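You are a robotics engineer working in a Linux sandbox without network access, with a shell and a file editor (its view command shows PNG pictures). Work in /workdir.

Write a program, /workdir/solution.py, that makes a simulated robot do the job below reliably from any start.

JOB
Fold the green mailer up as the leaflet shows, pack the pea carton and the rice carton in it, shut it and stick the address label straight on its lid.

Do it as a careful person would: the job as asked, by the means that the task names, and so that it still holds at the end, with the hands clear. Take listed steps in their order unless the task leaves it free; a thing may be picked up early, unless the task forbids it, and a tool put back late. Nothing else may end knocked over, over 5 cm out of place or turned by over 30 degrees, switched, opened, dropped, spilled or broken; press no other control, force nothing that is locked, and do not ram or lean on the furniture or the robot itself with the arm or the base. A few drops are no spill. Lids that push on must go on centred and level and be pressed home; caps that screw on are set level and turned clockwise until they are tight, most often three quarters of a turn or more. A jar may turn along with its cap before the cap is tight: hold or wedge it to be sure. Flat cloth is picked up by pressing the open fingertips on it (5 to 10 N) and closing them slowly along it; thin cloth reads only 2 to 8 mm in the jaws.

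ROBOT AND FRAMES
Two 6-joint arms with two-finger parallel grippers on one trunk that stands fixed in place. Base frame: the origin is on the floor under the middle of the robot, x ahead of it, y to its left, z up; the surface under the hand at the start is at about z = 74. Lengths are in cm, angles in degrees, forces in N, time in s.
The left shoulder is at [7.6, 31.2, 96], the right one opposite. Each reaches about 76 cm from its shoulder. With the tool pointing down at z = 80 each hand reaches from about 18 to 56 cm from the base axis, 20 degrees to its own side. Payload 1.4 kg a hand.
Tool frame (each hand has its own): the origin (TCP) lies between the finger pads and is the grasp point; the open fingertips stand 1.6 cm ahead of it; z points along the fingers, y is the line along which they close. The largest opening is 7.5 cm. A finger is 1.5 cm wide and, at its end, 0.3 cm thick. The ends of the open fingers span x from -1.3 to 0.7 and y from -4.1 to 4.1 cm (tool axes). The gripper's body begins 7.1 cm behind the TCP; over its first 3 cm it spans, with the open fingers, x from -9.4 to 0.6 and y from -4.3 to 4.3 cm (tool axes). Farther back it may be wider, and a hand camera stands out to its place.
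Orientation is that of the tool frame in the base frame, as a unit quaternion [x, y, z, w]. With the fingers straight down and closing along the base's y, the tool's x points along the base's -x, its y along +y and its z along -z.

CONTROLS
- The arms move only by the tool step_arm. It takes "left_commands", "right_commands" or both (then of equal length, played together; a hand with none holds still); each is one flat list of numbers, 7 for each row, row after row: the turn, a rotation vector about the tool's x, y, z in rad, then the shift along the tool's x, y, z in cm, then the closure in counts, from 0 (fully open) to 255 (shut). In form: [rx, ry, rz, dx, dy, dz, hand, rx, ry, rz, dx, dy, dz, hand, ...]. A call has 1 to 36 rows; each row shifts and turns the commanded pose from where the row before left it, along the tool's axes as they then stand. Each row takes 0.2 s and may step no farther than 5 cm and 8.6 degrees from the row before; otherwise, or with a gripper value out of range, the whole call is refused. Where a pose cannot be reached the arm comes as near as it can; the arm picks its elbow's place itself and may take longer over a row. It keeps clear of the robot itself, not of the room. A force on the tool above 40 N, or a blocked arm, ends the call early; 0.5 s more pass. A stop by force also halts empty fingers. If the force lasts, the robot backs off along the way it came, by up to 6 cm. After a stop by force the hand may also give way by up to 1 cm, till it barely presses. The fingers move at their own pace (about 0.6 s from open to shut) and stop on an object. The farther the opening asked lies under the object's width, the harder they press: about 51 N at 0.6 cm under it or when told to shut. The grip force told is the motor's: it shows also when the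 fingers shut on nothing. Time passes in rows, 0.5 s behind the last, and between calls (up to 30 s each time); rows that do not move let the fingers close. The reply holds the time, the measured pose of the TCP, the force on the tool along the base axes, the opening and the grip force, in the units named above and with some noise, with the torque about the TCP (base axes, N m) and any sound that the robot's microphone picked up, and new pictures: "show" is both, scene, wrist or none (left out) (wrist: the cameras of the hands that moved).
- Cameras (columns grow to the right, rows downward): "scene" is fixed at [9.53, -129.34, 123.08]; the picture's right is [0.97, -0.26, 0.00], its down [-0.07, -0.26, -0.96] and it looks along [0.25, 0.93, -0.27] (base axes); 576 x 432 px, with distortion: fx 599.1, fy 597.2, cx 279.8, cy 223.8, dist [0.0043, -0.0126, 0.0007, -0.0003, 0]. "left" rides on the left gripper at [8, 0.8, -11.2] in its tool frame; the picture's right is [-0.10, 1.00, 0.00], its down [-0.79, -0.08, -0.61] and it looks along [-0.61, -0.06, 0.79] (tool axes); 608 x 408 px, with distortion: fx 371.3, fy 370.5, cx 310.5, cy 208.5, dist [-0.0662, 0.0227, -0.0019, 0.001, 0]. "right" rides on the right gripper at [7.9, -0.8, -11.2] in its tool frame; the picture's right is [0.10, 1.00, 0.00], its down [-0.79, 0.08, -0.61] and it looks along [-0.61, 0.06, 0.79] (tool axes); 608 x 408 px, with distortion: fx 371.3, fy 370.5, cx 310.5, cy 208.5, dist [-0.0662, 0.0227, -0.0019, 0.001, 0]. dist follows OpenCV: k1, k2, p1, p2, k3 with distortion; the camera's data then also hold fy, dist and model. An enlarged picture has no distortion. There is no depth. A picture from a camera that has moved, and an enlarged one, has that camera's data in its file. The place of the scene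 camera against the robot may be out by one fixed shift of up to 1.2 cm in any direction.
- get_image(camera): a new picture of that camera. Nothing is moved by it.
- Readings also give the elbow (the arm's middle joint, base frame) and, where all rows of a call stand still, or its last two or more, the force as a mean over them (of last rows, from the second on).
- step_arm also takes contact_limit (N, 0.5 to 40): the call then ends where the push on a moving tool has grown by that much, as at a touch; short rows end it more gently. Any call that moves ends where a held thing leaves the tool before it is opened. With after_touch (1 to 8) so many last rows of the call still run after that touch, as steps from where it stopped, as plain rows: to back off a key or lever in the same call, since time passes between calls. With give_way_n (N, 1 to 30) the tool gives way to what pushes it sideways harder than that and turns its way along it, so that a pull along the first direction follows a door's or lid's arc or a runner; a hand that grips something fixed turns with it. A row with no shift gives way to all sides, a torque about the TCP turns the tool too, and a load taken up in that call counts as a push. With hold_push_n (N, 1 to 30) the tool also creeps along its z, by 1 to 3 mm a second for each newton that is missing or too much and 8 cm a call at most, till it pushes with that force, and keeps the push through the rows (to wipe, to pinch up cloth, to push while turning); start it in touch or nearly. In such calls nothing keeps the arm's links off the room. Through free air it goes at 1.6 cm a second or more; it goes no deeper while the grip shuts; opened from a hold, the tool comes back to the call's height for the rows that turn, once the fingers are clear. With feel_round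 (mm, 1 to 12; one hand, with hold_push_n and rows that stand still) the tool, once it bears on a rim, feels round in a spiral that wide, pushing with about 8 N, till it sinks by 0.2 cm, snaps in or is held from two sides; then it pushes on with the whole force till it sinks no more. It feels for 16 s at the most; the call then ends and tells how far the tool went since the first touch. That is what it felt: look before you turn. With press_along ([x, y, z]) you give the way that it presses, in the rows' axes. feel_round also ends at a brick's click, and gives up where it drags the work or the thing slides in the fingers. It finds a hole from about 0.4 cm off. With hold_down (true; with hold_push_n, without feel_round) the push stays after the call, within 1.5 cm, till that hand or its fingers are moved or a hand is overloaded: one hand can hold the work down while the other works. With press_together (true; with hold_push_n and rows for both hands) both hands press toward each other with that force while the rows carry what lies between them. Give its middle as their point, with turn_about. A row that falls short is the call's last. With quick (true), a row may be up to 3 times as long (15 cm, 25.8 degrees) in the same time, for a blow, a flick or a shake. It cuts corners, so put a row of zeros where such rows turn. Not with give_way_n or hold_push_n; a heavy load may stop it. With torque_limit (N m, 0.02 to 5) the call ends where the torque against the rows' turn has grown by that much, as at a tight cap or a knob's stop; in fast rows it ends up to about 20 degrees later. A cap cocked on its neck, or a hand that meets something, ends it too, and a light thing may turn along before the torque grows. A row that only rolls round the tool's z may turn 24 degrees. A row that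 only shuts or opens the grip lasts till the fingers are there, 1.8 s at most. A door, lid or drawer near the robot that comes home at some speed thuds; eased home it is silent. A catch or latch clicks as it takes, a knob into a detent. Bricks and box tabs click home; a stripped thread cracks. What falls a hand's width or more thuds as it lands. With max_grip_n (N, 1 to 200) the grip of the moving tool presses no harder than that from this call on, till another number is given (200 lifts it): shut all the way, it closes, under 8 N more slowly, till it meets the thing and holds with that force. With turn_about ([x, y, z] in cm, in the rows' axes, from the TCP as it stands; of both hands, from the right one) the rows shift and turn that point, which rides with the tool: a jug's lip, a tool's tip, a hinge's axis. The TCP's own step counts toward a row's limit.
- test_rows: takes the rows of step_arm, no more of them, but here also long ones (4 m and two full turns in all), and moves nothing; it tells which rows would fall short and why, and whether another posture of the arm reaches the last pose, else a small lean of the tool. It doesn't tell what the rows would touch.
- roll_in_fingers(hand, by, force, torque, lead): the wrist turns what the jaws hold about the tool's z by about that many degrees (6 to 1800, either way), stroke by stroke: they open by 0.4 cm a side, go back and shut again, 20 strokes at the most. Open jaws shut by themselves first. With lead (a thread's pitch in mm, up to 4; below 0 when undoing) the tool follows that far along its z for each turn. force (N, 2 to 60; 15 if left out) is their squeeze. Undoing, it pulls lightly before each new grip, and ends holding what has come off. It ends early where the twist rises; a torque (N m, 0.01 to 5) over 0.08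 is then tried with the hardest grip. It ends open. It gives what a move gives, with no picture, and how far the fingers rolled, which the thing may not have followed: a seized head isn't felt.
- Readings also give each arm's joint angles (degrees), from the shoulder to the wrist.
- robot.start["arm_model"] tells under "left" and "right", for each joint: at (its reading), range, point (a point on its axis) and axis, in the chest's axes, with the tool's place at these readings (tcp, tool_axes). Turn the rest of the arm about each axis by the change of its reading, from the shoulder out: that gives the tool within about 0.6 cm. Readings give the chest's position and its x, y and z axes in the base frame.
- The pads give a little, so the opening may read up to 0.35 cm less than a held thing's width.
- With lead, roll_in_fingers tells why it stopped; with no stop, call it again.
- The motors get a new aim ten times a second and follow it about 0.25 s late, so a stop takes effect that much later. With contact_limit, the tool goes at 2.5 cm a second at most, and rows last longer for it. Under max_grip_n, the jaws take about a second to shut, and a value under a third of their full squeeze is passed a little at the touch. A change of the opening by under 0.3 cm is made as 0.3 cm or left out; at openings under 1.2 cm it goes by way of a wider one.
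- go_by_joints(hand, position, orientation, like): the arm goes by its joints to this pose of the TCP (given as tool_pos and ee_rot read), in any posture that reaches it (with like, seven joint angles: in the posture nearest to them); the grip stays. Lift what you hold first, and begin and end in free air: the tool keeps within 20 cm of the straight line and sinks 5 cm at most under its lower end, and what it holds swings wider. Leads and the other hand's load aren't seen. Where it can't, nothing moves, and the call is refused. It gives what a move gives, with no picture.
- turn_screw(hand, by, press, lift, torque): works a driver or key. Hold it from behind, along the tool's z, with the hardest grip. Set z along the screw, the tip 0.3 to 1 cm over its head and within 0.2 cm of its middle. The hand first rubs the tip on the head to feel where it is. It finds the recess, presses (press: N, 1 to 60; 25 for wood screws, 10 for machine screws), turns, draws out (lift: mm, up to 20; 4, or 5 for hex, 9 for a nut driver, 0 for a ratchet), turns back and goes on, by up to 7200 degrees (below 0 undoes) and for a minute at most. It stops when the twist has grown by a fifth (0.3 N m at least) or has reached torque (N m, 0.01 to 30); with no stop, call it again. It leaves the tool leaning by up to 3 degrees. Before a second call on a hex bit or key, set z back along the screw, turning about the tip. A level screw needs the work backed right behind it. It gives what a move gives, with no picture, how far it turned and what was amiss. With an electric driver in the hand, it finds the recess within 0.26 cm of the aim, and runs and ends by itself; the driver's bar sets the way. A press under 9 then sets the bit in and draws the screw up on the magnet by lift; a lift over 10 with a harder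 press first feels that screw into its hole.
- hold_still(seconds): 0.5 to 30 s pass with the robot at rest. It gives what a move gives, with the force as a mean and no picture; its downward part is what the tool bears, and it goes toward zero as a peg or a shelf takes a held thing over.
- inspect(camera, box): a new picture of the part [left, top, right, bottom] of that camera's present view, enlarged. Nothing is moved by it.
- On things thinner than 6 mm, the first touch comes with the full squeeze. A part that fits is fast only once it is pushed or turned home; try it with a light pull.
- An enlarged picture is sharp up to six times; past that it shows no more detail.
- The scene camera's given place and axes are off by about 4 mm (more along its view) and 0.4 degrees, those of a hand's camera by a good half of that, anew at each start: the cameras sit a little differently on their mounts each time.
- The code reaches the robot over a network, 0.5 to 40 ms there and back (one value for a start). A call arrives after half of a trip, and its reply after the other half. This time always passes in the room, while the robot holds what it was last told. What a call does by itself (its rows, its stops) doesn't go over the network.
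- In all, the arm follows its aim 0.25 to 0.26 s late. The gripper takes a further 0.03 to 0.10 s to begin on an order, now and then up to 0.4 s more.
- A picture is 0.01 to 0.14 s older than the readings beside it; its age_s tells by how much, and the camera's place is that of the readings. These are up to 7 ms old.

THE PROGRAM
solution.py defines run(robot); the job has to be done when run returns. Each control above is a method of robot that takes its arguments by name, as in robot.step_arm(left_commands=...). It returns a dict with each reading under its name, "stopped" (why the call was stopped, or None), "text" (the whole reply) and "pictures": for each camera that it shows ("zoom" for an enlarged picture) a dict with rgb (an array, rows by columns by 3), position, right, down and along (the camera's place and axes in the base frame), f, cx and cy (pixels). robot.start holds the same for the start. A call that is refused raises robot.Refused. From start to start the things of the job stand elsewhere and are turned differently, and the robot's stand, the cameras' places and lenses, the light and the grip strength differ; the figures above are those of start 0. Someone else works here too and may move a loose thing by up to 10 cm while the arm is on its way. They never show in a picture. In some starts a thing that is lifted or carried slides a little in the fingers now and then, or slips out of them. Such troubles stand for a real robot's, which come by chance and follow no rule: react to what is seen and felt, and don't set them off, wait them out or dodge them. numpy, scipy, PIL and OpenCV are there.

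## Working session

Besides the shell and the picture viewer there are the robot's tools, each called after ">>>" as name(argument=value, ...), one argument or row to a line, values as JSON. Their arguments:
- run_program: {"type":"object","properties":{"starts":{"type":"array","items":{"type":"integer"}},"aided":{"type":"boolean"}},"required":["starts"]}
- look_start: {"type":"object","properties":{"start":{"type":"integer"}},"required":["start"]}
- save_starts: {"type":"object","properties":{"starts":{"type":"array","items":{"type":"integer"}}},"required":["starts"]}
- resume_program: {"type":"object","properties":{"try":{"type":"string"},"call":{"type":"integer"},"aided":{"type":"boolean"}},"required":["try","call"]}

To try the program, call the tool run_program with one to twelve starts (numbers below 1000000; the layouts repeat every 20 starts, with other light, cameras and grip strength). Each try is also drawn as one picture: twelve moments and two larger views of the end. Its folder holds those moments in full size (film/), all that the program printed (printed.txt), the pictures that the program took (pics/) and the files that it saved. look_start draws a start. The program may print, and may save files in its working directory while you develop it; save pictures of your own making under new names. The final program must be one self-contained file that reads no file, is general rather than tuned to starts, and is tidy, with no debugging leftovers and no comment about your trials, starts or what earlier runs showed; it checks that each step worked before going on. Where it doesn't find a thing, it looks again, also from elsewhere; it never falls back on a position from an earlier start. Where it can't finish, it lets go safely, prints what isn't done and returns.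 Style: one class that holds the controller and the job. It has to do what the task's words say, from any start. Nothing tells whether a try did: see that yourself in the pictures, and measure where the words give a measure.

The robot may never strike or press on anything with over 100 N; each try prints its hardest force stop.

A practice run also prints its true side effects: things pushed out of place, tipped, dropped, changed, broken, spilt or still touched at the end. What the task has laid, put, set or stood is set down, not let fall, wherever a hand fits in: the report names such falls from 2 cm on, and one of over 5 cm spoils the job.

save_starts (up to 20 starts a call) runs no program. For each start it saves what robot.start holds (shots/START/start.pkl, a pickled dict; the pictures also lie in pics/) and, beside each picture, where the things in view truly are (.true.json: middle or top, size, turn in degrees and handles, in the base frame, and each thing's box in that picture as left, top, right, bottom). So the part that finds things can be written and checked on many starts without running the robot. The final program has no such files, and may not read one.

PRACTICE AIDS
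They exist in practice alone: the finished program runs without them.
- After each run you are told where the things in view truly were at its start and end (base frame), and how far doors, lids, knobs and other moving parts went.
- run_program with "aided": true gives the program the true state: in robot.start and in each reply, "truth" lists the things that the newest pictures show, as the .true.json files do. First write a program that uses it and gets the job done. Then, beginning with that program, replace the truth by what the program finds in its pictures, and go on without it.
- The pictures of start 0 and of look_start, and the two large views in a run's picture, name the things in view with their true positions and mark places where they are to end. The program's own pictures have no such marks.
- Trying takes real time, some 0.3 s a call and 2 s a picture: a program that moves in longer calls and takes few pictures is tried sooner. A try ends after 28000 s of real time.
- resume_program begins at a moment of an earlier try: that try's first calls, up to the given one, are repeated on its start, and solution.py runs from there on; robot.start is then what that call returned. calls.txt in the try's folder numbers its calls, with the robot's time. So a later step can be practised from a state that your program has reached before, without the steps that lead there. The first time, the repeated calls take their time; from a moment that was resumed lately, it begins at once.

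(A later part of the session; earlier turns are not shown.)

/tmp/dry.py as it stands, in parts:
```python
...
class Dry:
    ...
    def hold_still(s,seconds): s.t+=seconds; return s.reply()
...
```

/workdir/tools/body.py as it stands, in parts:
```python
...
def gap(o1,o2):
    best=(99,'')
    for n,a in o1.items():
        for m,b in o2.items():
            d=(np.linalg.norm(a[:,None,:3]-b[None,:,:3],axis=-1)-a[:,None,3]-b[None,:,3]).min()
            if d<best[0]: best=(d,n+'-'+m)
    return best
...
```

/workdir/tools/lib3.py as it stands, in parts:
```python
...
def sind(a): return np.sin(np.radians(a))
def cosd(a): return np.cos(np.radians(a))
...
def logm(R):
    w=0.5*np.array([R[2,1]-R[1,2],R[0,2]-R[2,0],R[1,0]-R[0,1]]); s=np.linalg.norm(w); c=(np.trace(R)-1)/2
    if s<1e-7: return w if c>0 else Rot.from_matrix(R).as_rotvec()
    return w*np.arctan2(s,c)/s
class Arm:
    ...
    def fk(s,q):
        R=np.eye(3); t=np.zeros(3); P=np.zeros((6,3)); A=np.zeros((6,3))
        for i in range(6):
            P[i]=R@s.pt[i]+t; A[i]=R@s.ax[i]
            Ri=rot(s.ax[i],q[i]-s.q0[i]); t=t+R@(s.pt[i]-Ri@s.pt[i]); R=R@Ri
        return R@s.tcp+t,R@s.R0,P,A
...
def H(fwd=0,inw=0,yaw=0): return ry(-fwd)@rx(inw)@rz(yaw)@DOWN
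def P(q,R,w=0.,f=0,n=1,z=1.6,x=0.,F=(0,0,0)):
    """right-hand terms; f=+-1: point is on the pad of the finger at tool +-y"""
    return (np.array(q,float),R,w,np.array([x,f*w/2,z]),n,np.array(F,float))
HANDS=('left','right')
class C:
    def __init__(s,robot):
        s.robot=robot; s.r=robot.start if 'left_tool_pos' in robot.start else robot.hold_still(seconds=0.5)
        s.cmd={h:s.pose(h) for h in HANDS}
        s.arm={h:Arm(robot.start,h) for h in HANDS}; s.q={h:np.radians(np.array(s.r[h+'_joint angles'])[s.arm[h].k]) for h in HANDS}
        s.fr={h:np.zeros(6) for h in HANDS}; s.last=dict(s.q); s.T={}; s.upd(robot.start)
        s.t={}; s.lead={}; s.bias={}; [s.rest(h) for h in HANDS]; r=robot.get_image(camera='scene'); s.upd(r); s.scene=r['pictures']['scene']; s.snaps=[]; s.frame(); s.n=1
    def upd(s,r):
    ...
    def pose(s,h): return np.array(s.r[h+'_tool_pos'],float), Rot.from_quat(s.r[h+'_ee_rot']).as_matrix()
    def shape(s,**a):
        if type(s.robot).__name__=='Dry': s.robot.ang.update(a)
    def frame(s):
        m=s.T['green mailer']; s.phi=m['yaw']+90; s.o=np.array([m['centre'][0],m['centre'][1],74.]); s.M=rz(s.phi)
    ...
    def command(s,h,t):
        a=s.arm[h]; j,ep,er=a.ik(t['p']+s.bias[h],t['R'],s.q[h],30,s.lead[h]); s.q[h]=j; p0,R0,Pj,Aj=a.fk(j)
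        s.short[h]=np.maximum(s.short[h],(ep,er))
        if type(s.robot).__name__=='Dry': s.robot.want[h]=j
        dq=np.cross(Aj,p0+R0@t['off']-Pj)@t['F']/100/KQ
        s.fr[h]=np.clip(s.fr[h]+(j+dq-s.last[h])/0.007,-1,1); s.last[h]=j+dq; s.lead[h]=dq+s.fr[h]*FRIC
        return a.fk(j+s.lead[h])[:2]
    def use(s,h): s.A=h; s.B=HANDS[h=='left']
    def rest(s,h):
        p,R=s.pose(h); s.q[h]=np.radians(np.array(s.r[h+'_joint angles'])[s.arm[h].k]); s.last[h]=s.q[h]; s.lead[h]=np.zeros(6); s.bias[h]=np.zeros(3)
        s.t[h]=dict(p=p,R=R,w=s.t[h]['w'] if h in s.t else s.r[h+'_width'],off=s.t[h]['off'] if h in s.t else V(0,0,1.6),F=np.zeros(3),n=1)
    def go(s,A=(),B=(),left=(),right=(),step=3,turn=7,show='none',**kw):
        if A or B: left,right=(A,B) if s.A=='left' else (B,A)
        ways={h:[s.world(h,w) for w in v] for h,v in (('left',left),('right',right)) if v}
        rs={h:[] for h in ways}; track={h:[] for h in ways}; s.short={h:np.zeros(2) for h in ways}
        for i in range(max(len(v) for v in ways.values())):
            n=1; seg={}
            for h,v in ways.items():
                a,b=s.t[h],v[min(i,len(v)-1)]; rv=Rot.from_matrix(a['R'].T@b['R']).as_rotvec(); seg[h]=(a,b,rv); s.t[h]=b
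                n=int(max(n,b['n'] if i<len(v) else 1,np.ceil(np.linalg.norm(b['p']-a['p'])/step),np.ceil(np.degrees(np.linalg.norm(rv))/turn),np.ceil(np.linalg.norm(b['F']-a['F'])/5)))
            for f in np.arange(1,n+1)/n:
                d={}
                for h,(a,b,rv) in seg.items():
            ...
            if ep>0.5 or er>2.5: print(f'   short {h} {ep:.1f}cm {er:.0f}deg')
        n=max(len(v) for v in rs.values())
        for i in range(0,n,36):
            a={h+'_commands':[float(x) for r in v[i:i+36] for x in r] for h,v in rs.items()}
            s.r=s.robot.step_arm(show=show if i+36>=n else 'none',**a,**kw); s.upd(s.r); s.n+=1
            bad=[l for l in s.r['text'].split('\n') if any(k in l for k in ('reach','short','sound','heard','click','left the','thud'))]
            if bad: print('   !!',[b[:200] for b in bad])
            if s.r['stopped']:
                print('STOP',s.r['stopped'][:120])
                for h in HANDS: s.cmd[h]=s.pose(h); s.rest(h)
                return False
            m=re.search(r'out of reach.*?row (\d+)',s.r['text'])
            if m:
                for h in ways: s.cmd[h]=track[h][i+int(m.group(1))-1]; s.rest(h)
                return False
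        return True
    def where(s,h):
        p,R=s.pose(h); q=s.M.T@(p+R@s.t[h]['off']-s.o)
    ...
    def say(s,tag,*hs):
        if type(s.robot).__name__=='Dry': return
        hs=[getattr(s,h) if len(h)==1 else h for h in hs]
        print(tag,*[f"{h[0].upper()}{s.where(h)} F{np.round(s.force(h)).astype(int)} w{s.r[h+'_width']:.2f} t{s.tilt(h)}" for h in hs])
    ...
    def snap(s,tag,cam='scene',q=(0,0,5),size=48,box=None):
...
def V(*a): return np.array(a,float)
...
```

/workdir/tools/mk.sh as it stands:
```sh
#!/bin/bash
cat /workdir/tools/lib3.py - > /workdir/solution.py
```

View /workdir/runs/035_start0/sheet.png

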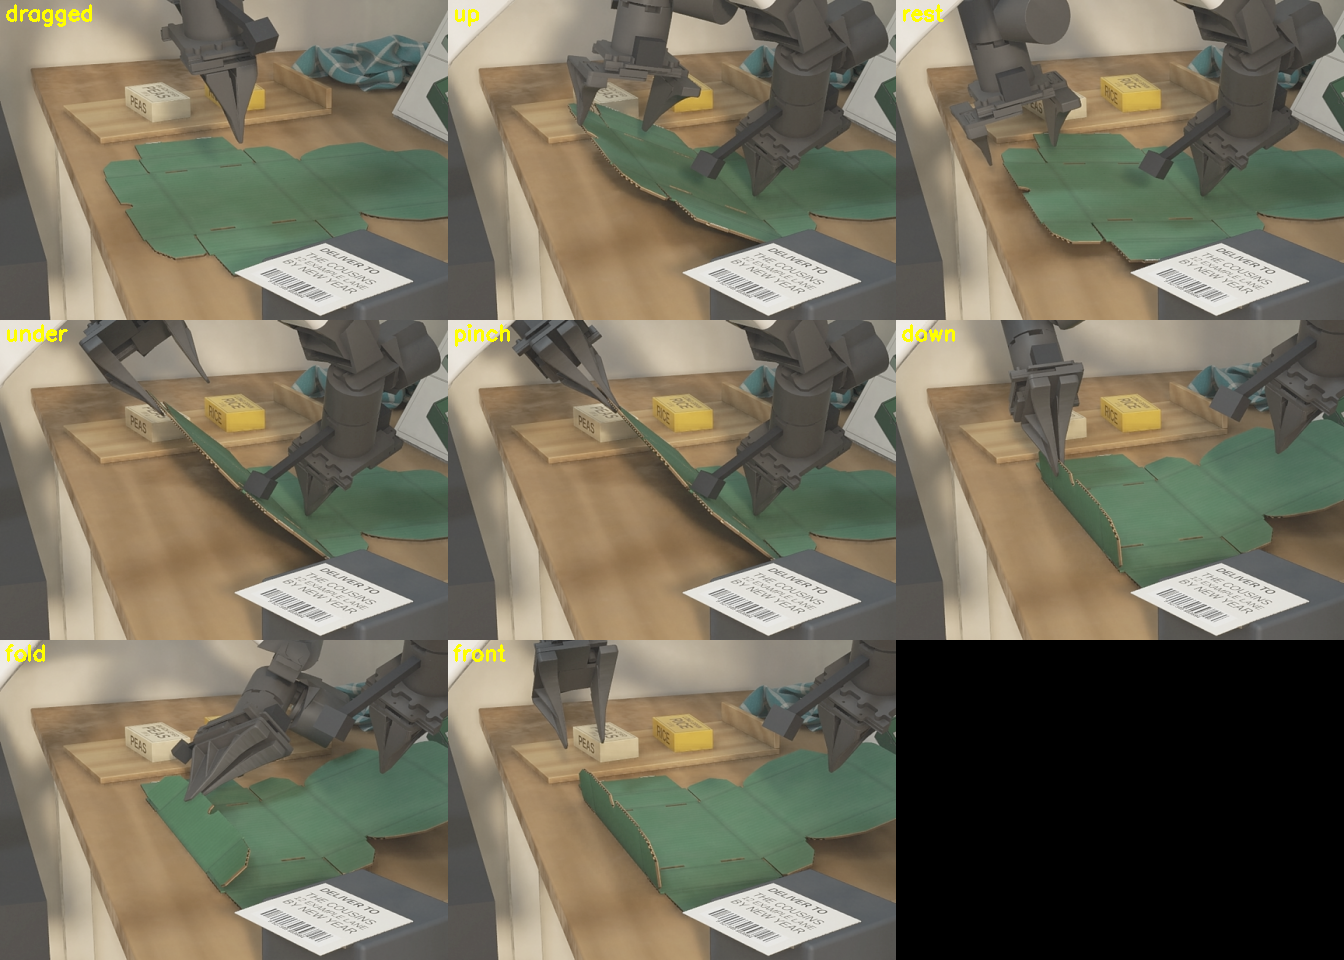

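```bash
cd /workdir
python3 - <<'EOF'
s=open('tools/lib3.py').read()
s=s.replace("        return a.fk(j+s.lead[h])[:2]","        p1,R1=a.fk(j+s.lead[h])[:2]; s.gap[h]=np.maximum(s.gap[h],(np.linalg.norm(p1-p0),np.degrees(np.linalg.norm(logm(R1@R0.T)))))\n        return p1,R1")
s=s.replace("s.short={h:np.zeros(2) for h in ways}","s.short={h:np.zeros(2) for h in ways}; s.gap={h:np.zeros(2) for h in ways}")
s=s.replace("print('STOP',s.r['stopped'][:120])","print('STOP',s.r['stopped'][:70],s.gap)")
s=s.replace("        return True\n    def where","        for h in ways: s.most=np.maximum(s.most,s.gap[h])\n        return True\n    def where")
s=s.replace("s.t={}; s.lead={};","s.most=np.zeros(2); s.t={}; s.lead={};")
s=s.replace("    def use(s,h):","""    def wait(s,t): s.r=s.robot.hold_still(seconds=t); s.n+=1
    def use(s,h):""")
open('tools/lib3.py','w').write(s)
EOF
cat > tools/s2.py <<'EOF'
def press(c,q,R,N,up=12):
    """B presses at q"""
    c.go(B=[P(V(*q)+(0,0,up),R),P(V(*q)+(0,0,2),R)]); c.go(B=[P(q,R,n=3),P(q,R,F=(0,0,-N),n=5)])
def lift(c,q,R,up=12): return [P(q,R,n=3),P(V(*q)+(0,0,3),R),P(V(*q)+(0,0,up),R)]
def stage2(c,top=148,hold=10):
    c.use('left' if c.o[1]>1 else 'right')
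    def prong(t,f=2.5,v=-11.3,n=2,r=13):
        d=max(0.5,1.8*cosd(t)+0.7); p=V(6.15+r*cosd(t)+d*sind(t),v,0.15+r*sind(t)-d*cosd(t))
        return P(p,H(np.interp(t,(20,90,150),(max(0,2.5*(c.o[0]-36)),-5,-10)),52,0),n=n,F=f*V(-sind(t),0,cosd(t)))
    e=prong(15,0); R=e[1]; u=e[0][0]
    hq=V(0,-3,0.3); RH=H(18,28,80)
    c.go(A=[P((u-4,-19,14),R),P((u,-17,5),R)],B=[P(hq+(0,-3,13),RH)])
    press(c,hq,RH,15,9)
    c.go(A=[P((u,-16,0.9),R,n=3),P((u,-11.3,0.9),R,n=4)]); c.say('in','A','B'); c.snap('in')
    c.go(A=[prong(t) for t in range(25,106,10)]); c.say('A','A','B'); c.snap('A')
    c.go(A=[prong(t,f,n=1) for t,f in ((90,2),(75,1),(60,0),(45,0))]); c.snap('rest'); c.frame()
    h2=V(-1,-15,0.3); R2=H(5,35,40)
    c.go(B=lift(c,hq,RH,9)); press(c,h2,R2,17,9)
    c.go(A=[prong(t,np.interp(t,(55,105),(0,2.3))) for t in np.linspace(55,top,10)]); c.say('B','A','B'); c.snap('B')
    c.wait(hold)
    c.go(A=[prong(t,f) for t,f in ((130,1.5),(115,1),(100,0.5),(85,0),(72,0))]+[prong(72,0,v=-19)]); c.snap('back'); c.go(B=lift(c,h2,R2)); c.frame()
def ears(c,h,top=140,hold=2):
    c.use(h); hq=V(-1,-4,0.3); RH=H(12,28,80)
    c.go(A=[P((-6,-20,13),H(0,10,-40))],B=[P(hq+(0,-4,13),RH)]); press(c,hq,RH,15,9)
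    def front(e,z=2.7,f=1,r=4.5,d=0.9):
        return P((-6.4+r*sind(e)-d*cosd(e),-10-r*cosd(e)-d*sind(e),z),H(0,12,np.clip(e-90,-50,50)),n=2,F=f*V(cosd(e),sind(e),0))
    c.go(A=[front(-20,8,0),front(-20,f=0)]); c.snap('fe0')
    c.go(A=[front(e) for e in np.linspace(0,top,8)]); c.say('fe','A','B'); c.snap('fe'); c.wait(hold)
    c.go(A=[front(110,f=0),front(95,5,0),front(95,9,0)])
    def back(e,z=2.7,f=1,r=4.5,d=0.9):
        return P((6.4-r*sind(e)+d*cosd(e),-10-r*cosd(e)-d*sind(e),z),H(np.interp(e,(0,70),(10,35)),np.interp(e,(0,100),(40,15)),np.interp(e,(0,140),(30,-10))),n=2,F=f*V(-cosd(e),sind(e),0))
    c.go(A=[back(-10,9,0,10),back(-20,3,0,8),back(-20,f=0)]); c.snap('be0')
    c.go(A=[back(e) for e in np.linspace(0,top,8)]); c.say('be','A','B'); c.snap('be'); c.wait(hold)
    c.go(A=[back(110,f=0),back(95,5,0),back(95,10,0,5,4)],B=()); c.go(B=lift(c,hq,RH)); c.snap('ears'); c.frame()
EOF
(cat tools/s2.py; cat <<'EOF'
def run(robot):
    c=C(robot); stage2(c); c.shape(back=85,touch=0); ears(c,'right'); print(c.most)
EOF
) | tools/mk.sh; time python3 tools/dry.py 39,-2.5,0 41,-12,0 38,4,0 2>&1 | cut -c1-200
```

```text
== 39,-2.5,0
   short right 0.1cm 3deg
   short right 0.1cm 3deg
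-- in
-- A
-- rest
-- B
-- back
-- fe0
  call 17: right wing-1 -1.3 body r14; right lid -0.6 body r12; right flap -3.1 m5 r16
-- fe
  call 18: right lid -0.8 body r2; right flap -2.9 m5 r4; right wing-1 -1.5 body r4
  call 19: right flap 0.2 body r0; right wing-1 -0.6 finger r0
-- be0
  call 20: right wing-1 -0.8 body r4; right lid -0.1 finger r15
-- be
-- ears
[10.  17.3]
t 70
== 41,-12,0
   short right 0.2cm 9deg
   short right 0.2cm 9deg
-- in
   short right 0.2cm 6deg
-- A
   short right 0.1cm 5deg
-- rest
   short right 0.1cm 4deg
-- B
   short right 0.2cm 8deg
-- back
   short right 0.1cm 3deg
-- fe0
  call 17: right wing-1 -1.3 body r14; right lid -0.6 body r12; right flap -2.4 m5 r18
-- fe
  call 18: right lid -0.8 body r2; right flap -3.0 m5 r2; right wing-1 -1.5 body r4
  call 19: right lid 0.5 body r0; right flap 0.1 body r0; right wing-1 -0.8 finger r0
-- be0
  call 20: right wing-1 -0.9 body r4; right lid -0.2 finger r15
-- be
-- ears
[11.6 18.6]
t 70
== 38,4,0
   short left 0.1cm 3deg
   short left 0.1cm 3deg
-- in
-- A
-- rest
-- B
-- back
  call 13: left wing1 -0.4 finger r6
-- fe0
  call 17: right wing-1 -1.3 body r14; right lid -0.6 body r12; right flap -2.5 m5 r16
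-- fe
  call 18: right lid -0.7 body r2; right flap -2.8 m5 r4; right wing-1 -1.4 body r4
  call 19: right flap 0.2 body r0; right wing-1 -0.6 finger r0
-- be0
  call 20: right wing-1 -0.8 body r4; right lid -0.1 finger r15
-- be
-- ears
[10.  17.4]
t 71
real	0m2.400s
user	0m2.466s
sys	0m0.042s
```

```bash
cd /workdir; sed -i 's/H(0,12,np.clip(e-90,-50,50))/H(np.interp(e,(0,60,140),(5,25,32)),15,np.clip(e-90,-50,10))/; s/H(np.interp(e,(0,70),(10,35)),np.interp(e,(0,100),(40,15))/H(np.interp(e,(0,70),(15,40)),np.interp(e,(0,100),(45,18))/' tools/s2.py
(cat tools/s2.py; cat <<'EOF'
def run(robot):
    c=C(robot); stage2(c); c.shape(back=85,touch=0); ears(c,'right'); print(c.most)
EOF
) | tools/mk.sh; time python3 tools/dry.py 39,-2.5,0 2>&1 | cut -c1-200 | tail -12
```

```text
-- A
-- rest
-- B
-- back
-- fe0
-- fe
-- be0
  call 20: right wing-1 0.3 finger r4
-- be
-- ears
[10.  17.3]
t 69
real	0m0.965s
user	0m1.146s
sys	0m0.028s
```

>>> resume_program(
  try="035_start0",
  call=30,
  aided=true,
)

```text
start 0: the program ran to its end; ended at 129 s after 36 calls; force stops 0; side effects: none; picture: runs/036_start0/film.png
truly, at the start (base frame, cm): green mailer middle [42.0, -0.3, 74.1], turned -75.0 degrees; pea carton middle [38.1, 30.7, 76.3], turned -78.0 degrees; green mailer inside top [42.4, -0.2, 74.3], turned -75.0 degrees; rice carton middle [49.0, 32.3, 76.3], turned -85.0 degrees; address label middle [36.8, -44.4, 82.4], turned -67.0 degrees; green mailer right front ear middle [36.9, -14.8, 74.1], turned to -0.0 degrees (shut 90.0, open 0.0); green mailer front wall middle [33.5, -2.6, 74.1], turned to 0.0 degrees (shut 90.0, open 0.0); green mailer right outer wall middle [45.4, -12.8, 74.1], turned to 0.0 degrees (shut 90.0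, open 0.0); green mailer right wall top middle [46.2, -15.7, 74.1], turned to 0.0 degrees (shut 90.0, open 0.0); green mailer right inner wall middle [46.9, -18.5, 74.1], turned to 0.0 degrees (shut 90.0, open 0.0); green mailer left front ear middle [30.3, 9.7, 74.1], turned to -0.0 degrees (shut 90.0, open 0.0); green mailer right back ear middle [53.7, -10.3, 74.1], turned to 0.0 degrees (shut 90.0, open 0.0); green mailer back wall middle [50.5, 2.0, 74.1], turned to -0.0 degrees (shut 90.0, open 0.0); green mailer left outer wall middle [38.6, 12.3, 74.1], turned to 0.0 degrees (shut 90.0, open 0.0); parcel goods board middle [43.6, 31.5, 75.9], turned -81.0 degrees; green mailer left wall top middle [37.8, 15.2, 74.1], turned to 0.0 degrees (shut 90.0, open 0.0)
truly, at the end (base frame, cm): green mailer middle [39.9, -2.5, 74.2], turned -84.0 degrees; pea carton middle [38.1, 30.7, 76.3], turned -78.0 degrees; rice carton middle [49.0, 32.3, 76.3], turned -85.0 degrees; address label middle [36.8, -44.4, 82.4], turned -67.0 degrees; green mailer right front ear middle [36.7, -12.8, 77.4], turned to 90.7 degrees (shut 90.0, open 0.0); green mailer right outer wall middle [41.2, -15.4, 74.2], turned to 0.0 degrees (shut 90.0, open 0.0); green mailer right wall top middle [41.6, -18.4, 74.2], turned to -0.1 degrees (shut 90.0, open 0.0); green mailer front wall middle [33.0, -3.2, 76.7], turned to 72.9 degrees (shut 90.0, open 0.0); green mailer right inner wall middle [41.9, -21.3, 74.2], turned to 0.2 degrees (shut 90.0, open 0.0); green mailer left front ear middle [31.7, 9.5, 76.6], turned to -1.0 degrees (shut 90.0, open 0.0); green mailer right back ear middle [49.8, -14.2, 74.8], turned to 0.1 degrees (shut 90.0, open 0.0); green mailer left outer wall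 middle [38.5, 10.5, 74.2], turned to 0.0 degrees (shut 90.0, open 0.0); green mailer left wall top middle [38.2, 13.4, 74.2], turned to 0.1 degrees (shut 90.0, open 0.0); green mailer back wall middle [48.6, -1.6, 74.8], turned to 14.3 degrees (shut 90.0, open 0.0); green mailer left back ear middle [47.1, 11.1, 74.8], turned to 0.1 degrees (shut 90.0, open 0.0); green mailer left inner wall middle [37.9, 16.4, 74.2], turned to 0.2 degrees (shut 90.0, open 0.0)
truly, parts that move: green mailer right front ear turns from 90 (shut) to 0 (open) degrees: -0 at the start, -1.1 to 161.6 on the way, 90.7 at the end; green mailer front wall turns from 90 (shut) to 0 (open) degrees: 0 at the start, -0.1 to 140.9 on the way, 72.9 at the end; green mailer right outer wall turns from 90 (shut) to 0 (open) degrees: 0 at the start, -1.7 to 2.4 on the way, 0 at the end; green mailer right wall top turns from 90 (shut) to 0 (open) degrees: 0 at the start, -0.2 to 0 on the way, -0.1 at the end; green mailer right inner wall turns from 90 (shut) to 0 (open) degrees: 0 at the start, 0 to 0.3 on the way, 0.2 at the end; green mailer left front ear turns from 90 (shut) to 0 (open) degrees: -0 at the start, -10 to 0.2 on the way, -1 at the end; green mailer right back ear turns from 90 (shut) to 0 (open) degrees: 0 at the start, 0 to 0.1 on the way, 0.1 at the end; green mailer back wall turns from 90 (shut) to 0 (open) degrees: -0 at the start, -0 to 42.7 on the way, 14.3 at the end
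   short right 0.2cm 8deg
   short right 0.2cm 7deg
in R[ 20.2 -12.2   1.4] F[-6 -3  1] w0.00 t[19 50] L[-0.4 -3.6  0. ] F[-1 -1 18] w0.00 t[17 27]
[6] in bw=17 fw=84 | 39.4 -2.5 4.0 
   short right 0.2cm 5deg
STOP stopped in row 18 (right hand): the arm was blocked; the commanded pos {'right': array([2.1, 2.5])}
A R[  2.6 -11.1  14. ] F[-7  1 -1] w0.00 t[-6 52] L[ 0.2 -3.4  0.4] F[0 0 1] w0.00 t[19 28]
[8] A bw=13 fw=84 | 39.8 -2.4 6.0 
   short right 0.1cm 4deg
   !! ["right hand out of reach, approached as far as the arm can: row 6 (row 6: the arm can't take that pose from this posture; short by 0.5 cm and 0.0 degrees)"]
[10] rest bw=13 fw=84 rlw=16 | 39.8 -2.4 6.0 
   short right 0.1cm 5deg
B R[ -6.7 -11.5   6.8] F[-7  2  2] w0.00 t[-14  50] L[ -1.5 -15.6   0.3] F[ 0  0 22] w0.00 t[ 4 34]
[15] B bw=14 fw=84 rlw=16 | 39.9 -2.4 6.0 
   short right 0.1cm 6deg
[18] back bw=14 fw=84 rlw=16 | 39.9 -2.4 6.0 
[24] fe0 bw=14 fw=84 rlw=16 | 39.9 -2.4 6.0 
fe R[-4.1 -7.1  2.4] F[ 2 -1  0] w0.00 t[29 15] L[-1.6 -4.7  0. ] F[-2 -2 21] w0.00 t[11 26]
[26] fe bw=14 fw=76 rfe=162 rlw=16 | 39.9 -2.4 6.0 
[30] be0 bw=14 fw=73 rfe=91 rlw=16 | 39.9 -2.4 6.0 
be R[ 2.5 -6.6  2.8] F[ 0 -1  0] w0.00 t[39 19] L[-1.6 -4.7  0.1] F[-1 -1 22] w0.00 t[11 26]
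[32] be bw=14 fw=73 rfe=91 rlw=16 | 39.9 -2.4 6.0 
[36] ears bw=14 fw=73 rfe=91 rlw=16 | 39.9 -2.5 6.0 
[10.  17.3]
```

View /workdir/runs/036_start0/sheet.png

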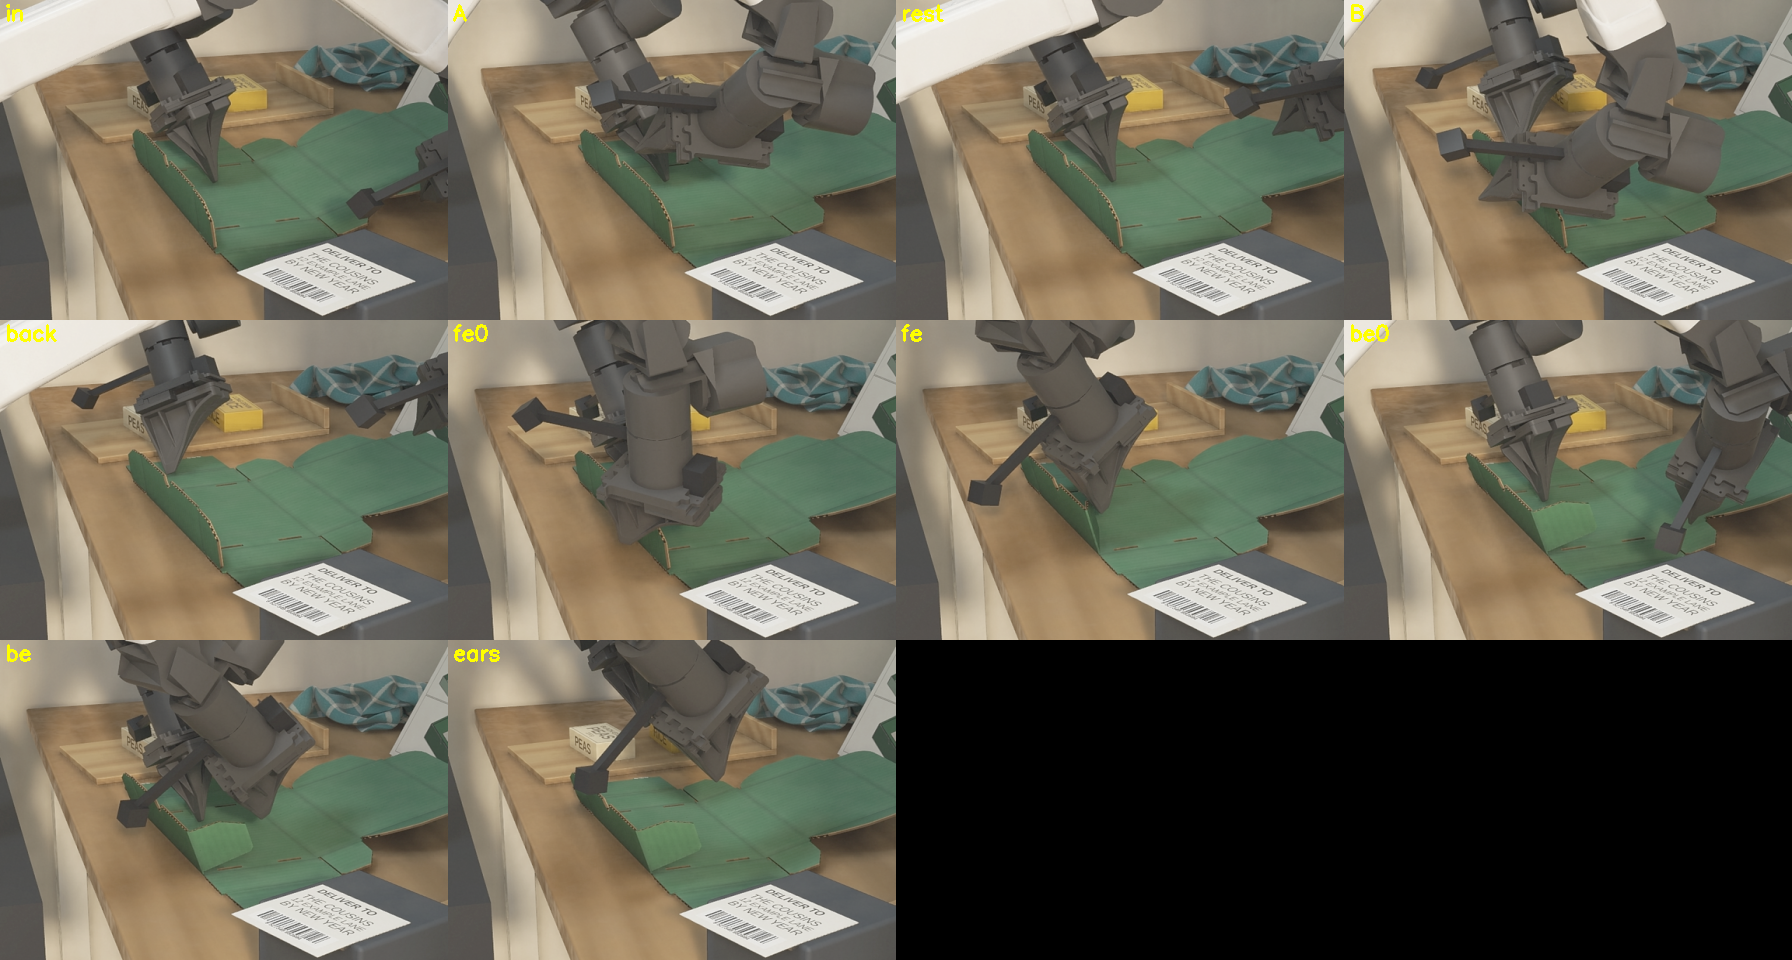

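```bash
cd /workdir; python3 - <<'EOF'
s=open('tools/lib3.py').read()
s=s.replace("    def wait(s,t):","""    def sync(s):
        if type(s.robot).__name__=='Dry': return
        for h in HANDS:
            p,R=s.pose(h); p=p+V(0,0,0.5); s.r=s.robot.go_by_joints(hand=h,position=list(p),orientation=list(Rot.from_matrix(R).as_quat()),like=list(s.r[h+'_joint angles'])); s.n+=1; s.cmd[h]=(p,R); s.rest(h)
    def wait(s,t):""")
open('tools/lib3.py','w').write(s)
EOF
tools/mk.sh <<'EOF'
def run(robot):
    c=C(robot); c.sync(); c.o=V(39,0,74); c.M=np.eye(3); g=np.random.default_rng(int(c.r['right_tool_pos'][0]*100)); L=[]
    for i in range(14):
        b={h:(V(g.uniform(-6,14),g.uniform(-22,-12),g.uniform(13,19)),V(g.uniform(0,30),g.uniform(0,45),g.uniform(-20,90))) for h in HANDS}
        for k in range(4):
            sc=(0,2,0.7,2)[k]
            c.go(**{h:[P(b[h][0]+g.normal(size=3)*sc,H(*b[h][1]+g.normal(size=3)*sc*2),n=3)] for h in HANDS})
            for h in HANDS: L.append((h,k,c.q[h].copy(),c.lead[h].copy(),c.fr[h].copy(),np.radians(np.array(c.r[h+'_joint angles'])[c.arm[h].k]),c.t[h]['p'],c.t[h]['R'],*c.pose(h),c.r[h+'_wrist_force']))
    pickle.dump((robot.start['arm_model'],L),open('log.pkl','wb'))
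EOF
python3 tools/dry.py 39,0,0 | tail -5 | cut -c1-150; rm -f log.pkl
```

```text
== 39,0,0
t 79
```

>>> run_program(
  starts=[13,21],
  aided=true,
)

```text
start 13: the program ran to its end; ended at 82 s after 59 calls; force stops 0; side effects: none; picture: runs/037_start13/film.png
truly, at the start (base frame, cm): green mailer middle [43.7, -0.7, 74.1], turned -87.0 degrees; pea carton middle [46.2, 50.0, 76.3], turned 139.0 degrees; green mailer inside top [44.1, -0.7, 74.3], turned -87.0 degrees; rice carton middle [38.6, 42.1, 76.3], turned 132.0 degrees; address label middle [36.0, -38.4, 82.4], turned -79.0 degrees; label feeder middle [39.6, -37.7, 78.6], turned -79.0 degrees; green mailer left front ear middle [34.4, 11.6, 74.1], turned to -0.0 degrees (shut 90.0, open 0.0); parcel label board middle [44.4, -36.7, 75.9], turned -79.0 degrees; green mailer left inner wall middle [42.8, 18.2, 74.1], turned to 0.0 degrees (shut 90.0, open 0.0); green mailer left wall top middle [42.9, 15.3, 74.1], turned to 0.0 degrees (shut 90.0, open 0.0); green mailer left outer wall middle [43.1, 12.3, 74.1], turned to 0.0 degrees (shut 90.0, open 0.0); green mailer front wall middle [34.9, -1.1, 74.1], turned to 0.0 degrees (shut 90.0, open 0.0); green mailer right inner wall middle [44.5, -19.6, 74.1], turned to 0.0 degrees (shut 90.0, open 0.0); green mailer left back ear middle [51.8, 12.4, 74.1], turned to 0.0 degrees (shut 90.0, open 0.0); green mailer right front ear middle [35.6, -13.8, 74.1], turned to -0.0 degrees (shut 90.0, open 0.0); green mailer right wall top middle [44.4, -16.7, 74.1], turned to 0.0 degrees (shut 90.0, open 0.0)
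truly, at the end (base frame, cm): green mailer middle [43.7, -0.7, 74.1], turned -87.0 degrees; pea carton middle [46.2, 50.0, 76.3], turned 139.0 degrees; green mailer inside top [44.1, -0.7, 74.3], turned -87.0 degrees; rice carton middle [38.6, 42.1, 76.3], turned 132.0 degrees; address label middle [36.0, -38.4, 82.4], turned -79.0 degrees; green mailer left front ear middle [34.4, 11.6, 74.1], turned to -0.0 degrees (shut 90.0, open 0.0); green mailer left wall top middle [42.9, 15.3, 74.1], turned to 0.0 degrees (shut 90.0, open 0.0); green mailer left inner wall middle [42.8, 18.2, 74.1], turned to 0.0 degrees (shut 90.0, open 0.0); green mailer left outer wall middle [43.1, 12.3, 74.1], turned to 0.0 degrees (shut 90.0, open 0.0); green mailer right inner wall middle [44.5, -19.6, 74.1], turned to 0.0 degrees (shut 90.0, open 0.0); green mailer right wall top middle [44.4, -16.7, 74.1], turned to 0.0 degrees (shut 90.0, open 0.0); green mailer right outer wall middle [44.3, -13.7, 74.1], turned to 0.0 degrees (shut 90.0, open 0.0); green mailer right back ear middle [52.9, -13.0, 74.1], turned to 0.0 degrees (shut 90.0, open 0.0); green mailer front wall middle [34.9, -1.1, 74.1], turned to 0.0 degrees (shut 90.0, open 0.0); green mailer left back ear middle [51.8, 12.4, 74.1], turned to 0.0 degrees (shut 90.0, open 0.0); label feeder middle [39.6, -37.7, 78.6], turned -79.0 degrees
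truly, parts that move: green mailer left front ear turns from 90 (shut) to 0 (open) degrees: -0 at the start, -0 to -0 on the way, -0 at the end; green mailer left inner wall turns from 90 (shut) to 0 (open) degrees: 0 at the start, 0 to 0 on the way, 0 at the end; green mailer left wall top turns from 90 (shut) to 0 (open) degrees: 0 at the start, 0 to 0 on the way, 0 at the end; green mailer left outer wall turns from 90 (shut) to 0 (open) degrees: 0 at the start, 0 to 0 on the way, 0 at the end; green mailer front wall turns from 90 (shut) to 0 (open) degrees: 0 at the start, 0 to 0 on the way, 0 at the end; green mailer right inner wall turns from 90 (shut) to 0 (open) degrees: 0 at the start, 0 to 0 on the way, 0 at the end; green mailer left back ear turns from 90 (shut) to 0 (open) degrees: 0 at the start, 0 to 0 on the way, 0 at the end; green mailer right front ear turns from 90 (shut) to 0 (open) degrees: -0 at the start, -0 to -0 on the way, -0 at the end
   short left 0.2cm 7deg
   short left 0.1cm 4deg

start 21: the program ran to its end; ended at 84 s after 59 calls; force stops 0; side effects: none; picture: runs/037_start21/film.png
truly, at the start (base frame, cm): green mailer middle [41.4, -4.9, 74.1], turned -72.0 degrees; pea carton middle [39.9, 32.5, 76.3], turned -87.0 degrees; green mailer inside top [41.7, -4.8, 74.3], turned -72.0 degrees; rice carton middle [50.9, 32.5, 76.3], turned -94.0 degrees; address label middle [38.3, -44.3, 82.4], turned -71.0 degrees; green mailer front wall middle [33.0, -7.5, 74.1], turned to 0.0 degrees (shut 90.0, open 0.0); green mailer right front ear middle [36.9, -19.6, 74.1], turned to -0.0 degrees (shut 90.0, open 0.0); green mailer left inner wall middle [35.7, 13.2, 74.1], turned to 0.0 degrees (shut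 90.0, open 0.0); green mailer right outer wall middle [45.3, -17.3, 74.1], turned to 0.0 degrees (shut 90.0, open 0.0); green mailer left wall top middle [36.5, 10.4, 74.1], turned to 0.0 degrees (shut 90.0, open 0.0); green mailer left front ear middle [29.3, 4.6, 74.1], turned to -0.0 degrees (shut 90.0, open 0.0); green mailer left outer wall middle [37.4, 7.5, 74.1], turned to 0.0 degrees (shut 90.0, open 0.0); green mailer right wall top middle [46.2, -20.1, 74.1], turned to 0.0 degrees (shut 90.0, open 0.0); green mailer right inner wall middle [47.1, -22.9, 74.1], turned to 0.0 degrees (shut 90.0, open 0.0); green mailer left back ear middle [45.8, 9.9, 74.1], turned to 0.0 degrees (shut 90.0, open 0.0); green mailer back wall middle [49.8, -2.2, 74.1], turned to -0.0 degrees (shut 90.0, open 0.0)
truly, at the end (base frame, cm): green mailer middle [41.4, -4.9, 74.1], turned -72.0 degrees; pea carton middle [39.9, 32.5, 76.3], turned -87.0 degrees; green mailer inside top [41.7, -4.8, 74.3], turned -72.0 degrees; rice carton middle [50.9, 32.5, 76.3], turned -94.0 degrees; address label middle [38.3, -44.3, 82.4], turned -71.0 degrees; green mailer right outer wall middle [45.3, -17.3, 74.1], turned to 0.0 degrees (shut 90.0, open 0.0); green mailer right wall top middle [46.2, -20.1, 74.1], turned to 0.0 degrees (shut 90.0, open 0.0); green mailer right inner wall middle [47.1, -22.9, 74.1], turned to 0.0 degrees (shut 90.0, open 0.0); green mailer right back ear middle [53.5, -14.4, 74.1], turned to 0.0 degrees (shut 90.0, open 0.0); green mailer right front ear middle [36.9, -19.6, 74.1], turned to -0.0 degrees (shut 90.0, open 0.0); green mailer left back ear middle [45.8, 9.9, 74.1], turned to 0.0 degrees (shut 90.0, open 0.0); green mailer left inner wall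 middle [35.7, 13.2, 74.1], turned to 0.0 degrees (shut 90.0, open 0.0); green mailer left wall top middle [36.5, 10.4, 74.1], turned to 0.0 degrees (shut 90.0, open 0.0); green mailer left outer wall middle [37.4, 7.5, 74.1], turned to 0.0 degrees (shut 90.0, open 0.0); green mailer left lid wing middle [54.8, 11.1, 74.1], turned to 0.0 degrees (shut 90.0, open 0.0); green mailer back wall middle [49.8, -2.2, 74.1], turned to -0.0 degrees (shut 90.0, open 0.0)
truly, parts that move: green mailer front wall turns from 90 (shut) to 0 (open) degrees: 0 at the start, 0 to 0 on the way, 0 at the end; green mailer right front ear turns from 90 (shut) to 0 (open) degrees: -0 at the start, -0 to -0 on the way, -0 at the end; green mailer left inner wall turns from 90 (shut) to 0 (open) degrees: 0 at the start, 0 to 0 on the way, 0 at the end; green mailer right outer wall turns from 90 (shut) to 0 (open) degrees: 0 at the start, 0 to 0 on the way, 0 at the end; green mailer left wall top turns from 90 (shut) to 0 (open) degrees: 0 at the start, 0 to 0 on the way, 0 at the end; green mailer left front ear turns from 90 (shut) to 0 (open) degrees: -0 at the start, -0 to -0 on the way, -0 at the end; green mailer left outer wall turns from 90 (shut) to 0 (open) degrees: 0 at the start, 0 to 0 on the way, 0 at the end; green mailer right wall top turns from 90 (shut) to 0 (open) degrees: 0 at the start, 0 to 0 on the way, 0 at the end
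```

```bash
cd /workdir; cat > /tmp/f.py <<'EOF'
import sys,pickle; sys.path.insert(0,'tools')
from lib3 import *
np.set_printoptions(precision=2)
for r in ('037_start13','037_start21'):
    m,L=pickle.load(open(f'runs/{r}/log.pkl','rb'))
    for h in HANDS:
        a=Arm({'arm_model':m,'chest position':[0,0,96]},h); D=[l for l in L if l[0]==h]
        q=np.array([l[2] for l in D]); lead=np.array([l[3] for l in D]); fr=np.array([l[4] for l in D]); qm=np.array([l[5] for l in D])
        pe=np.array([l[8]-l[6] for l in D]); fe=np.array([l[8]-a.fk(l[5])[0] for l in D]); re=np.degrees([logm(l[9]@a.fk(l[5])[1].T) for l in D])
        print(r,h,'tip err mean',pe.mean(0),'sd',pe.std(0),'| fk err',fe.mean(0),fe.std(0),'rot',re.mean(0))
        e=np.degrees(qm-q-lead); rad=np.array([np.hypot(*(a.fk(x)[2][3]-a.pt[0])[:2]) for x in q])
        out=''
        for j in range(6):
            X=np.c_[np.ones(len(e)),fr[:,j],fr[:,j]*(rad-rad.mean())/10]; k=np.linalg.lstsq(X,e[:,j],rcond=None)[0]; out+=f' j{j+1} {k} s{(e[:,j]-X@k).std():.2f}'
        print(out,'rad',rad.mean().round(),rad.std().round())
EOF
python3 /tmp/f.py
```

```text
037_start13 left tip err mean [-0.08  0.   -0.06] sd [0.11 0.08 0.13] | fk err [-0.    0.01 -0.01] [0.02 0.03 0.02] rot [0.01 0.02 0.  ]
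 j1 [-0.   -0.2   0.01] s0.13 j2 [-0.04 -0.65 -0.19] s0.20 j3 [ 0.21 -0.55  0.02] s0.32 j4 [-0.04 -0.36  0.07] s0.22 j5 [-0.02 -0.35 -0.02] s0.16 j6 [ 0.06 -0.31  0.01] s0.15 rad 33.0 8.0
037_start13 right tip err mean [-0.06 -0.05 -0.06] sd [0.1  0.08 0.15] | fk err [0. 0. 0.] [0.02 0.02 0.02] rot [-0.    0.01  0.  ]
 j1 [-0.   -0.21  0.04] s0.12 j2 [-0.03 -0.63 -0.18] s0.19 j3 [ 0.21 -0.55 -0.07] s0.29 j4 [-0.11 -0.37 -0.02] s0.25 j5 [ 0.04 -0.43  0.02] s0.15 j6 [-0.03 -0.34 -0.02] s0.17 rad 34.0 8.0
037_start21 left tip err mean [-0.1   0.03 -0.06] sd [0.09 0.07 0.11] | fk err [-0.01 -0.   -0.  ] [0.02 0.02 0.03] rot [-0.01  0.01 -0.  ]
 j1 [ 0.03 -0.22  0.02] s0.12 j2 [-0.12 -0.57 -0.14] s0.18 j3 [ 0.27 -0.45  0.13] s0.27 j4 [-0.02 -0.27  0.1 ] s0.23 j5 [ 0.05 -0.37  0.05] s0.18 j6 [ 0.11 -0.32  0.06] s0.14 rad 32.0 7.0
037_start21 right tip err mean [-0.07 -0.05 -0.08] sd [0.08 0.07 0.12] | fk err [ 0. -0. -0.] [0.02 0.02 0.03] rot [ 0.    0.   -0.01]
 j1 [-0.03 -0.23  0.02] s0.08 j2 [-0.05 -0.55 -0.1 ] s0.18 j3 [ 0.2  -0.46  0.  ] s0.23 j4 [ 0.02 -0.28  0.02] s0.24 j5 [ 0.05 -0.4  -0.01] s0.16 j6 [-0.   -0.31 -0.05] s0.16 rad 31.0 6.0
```

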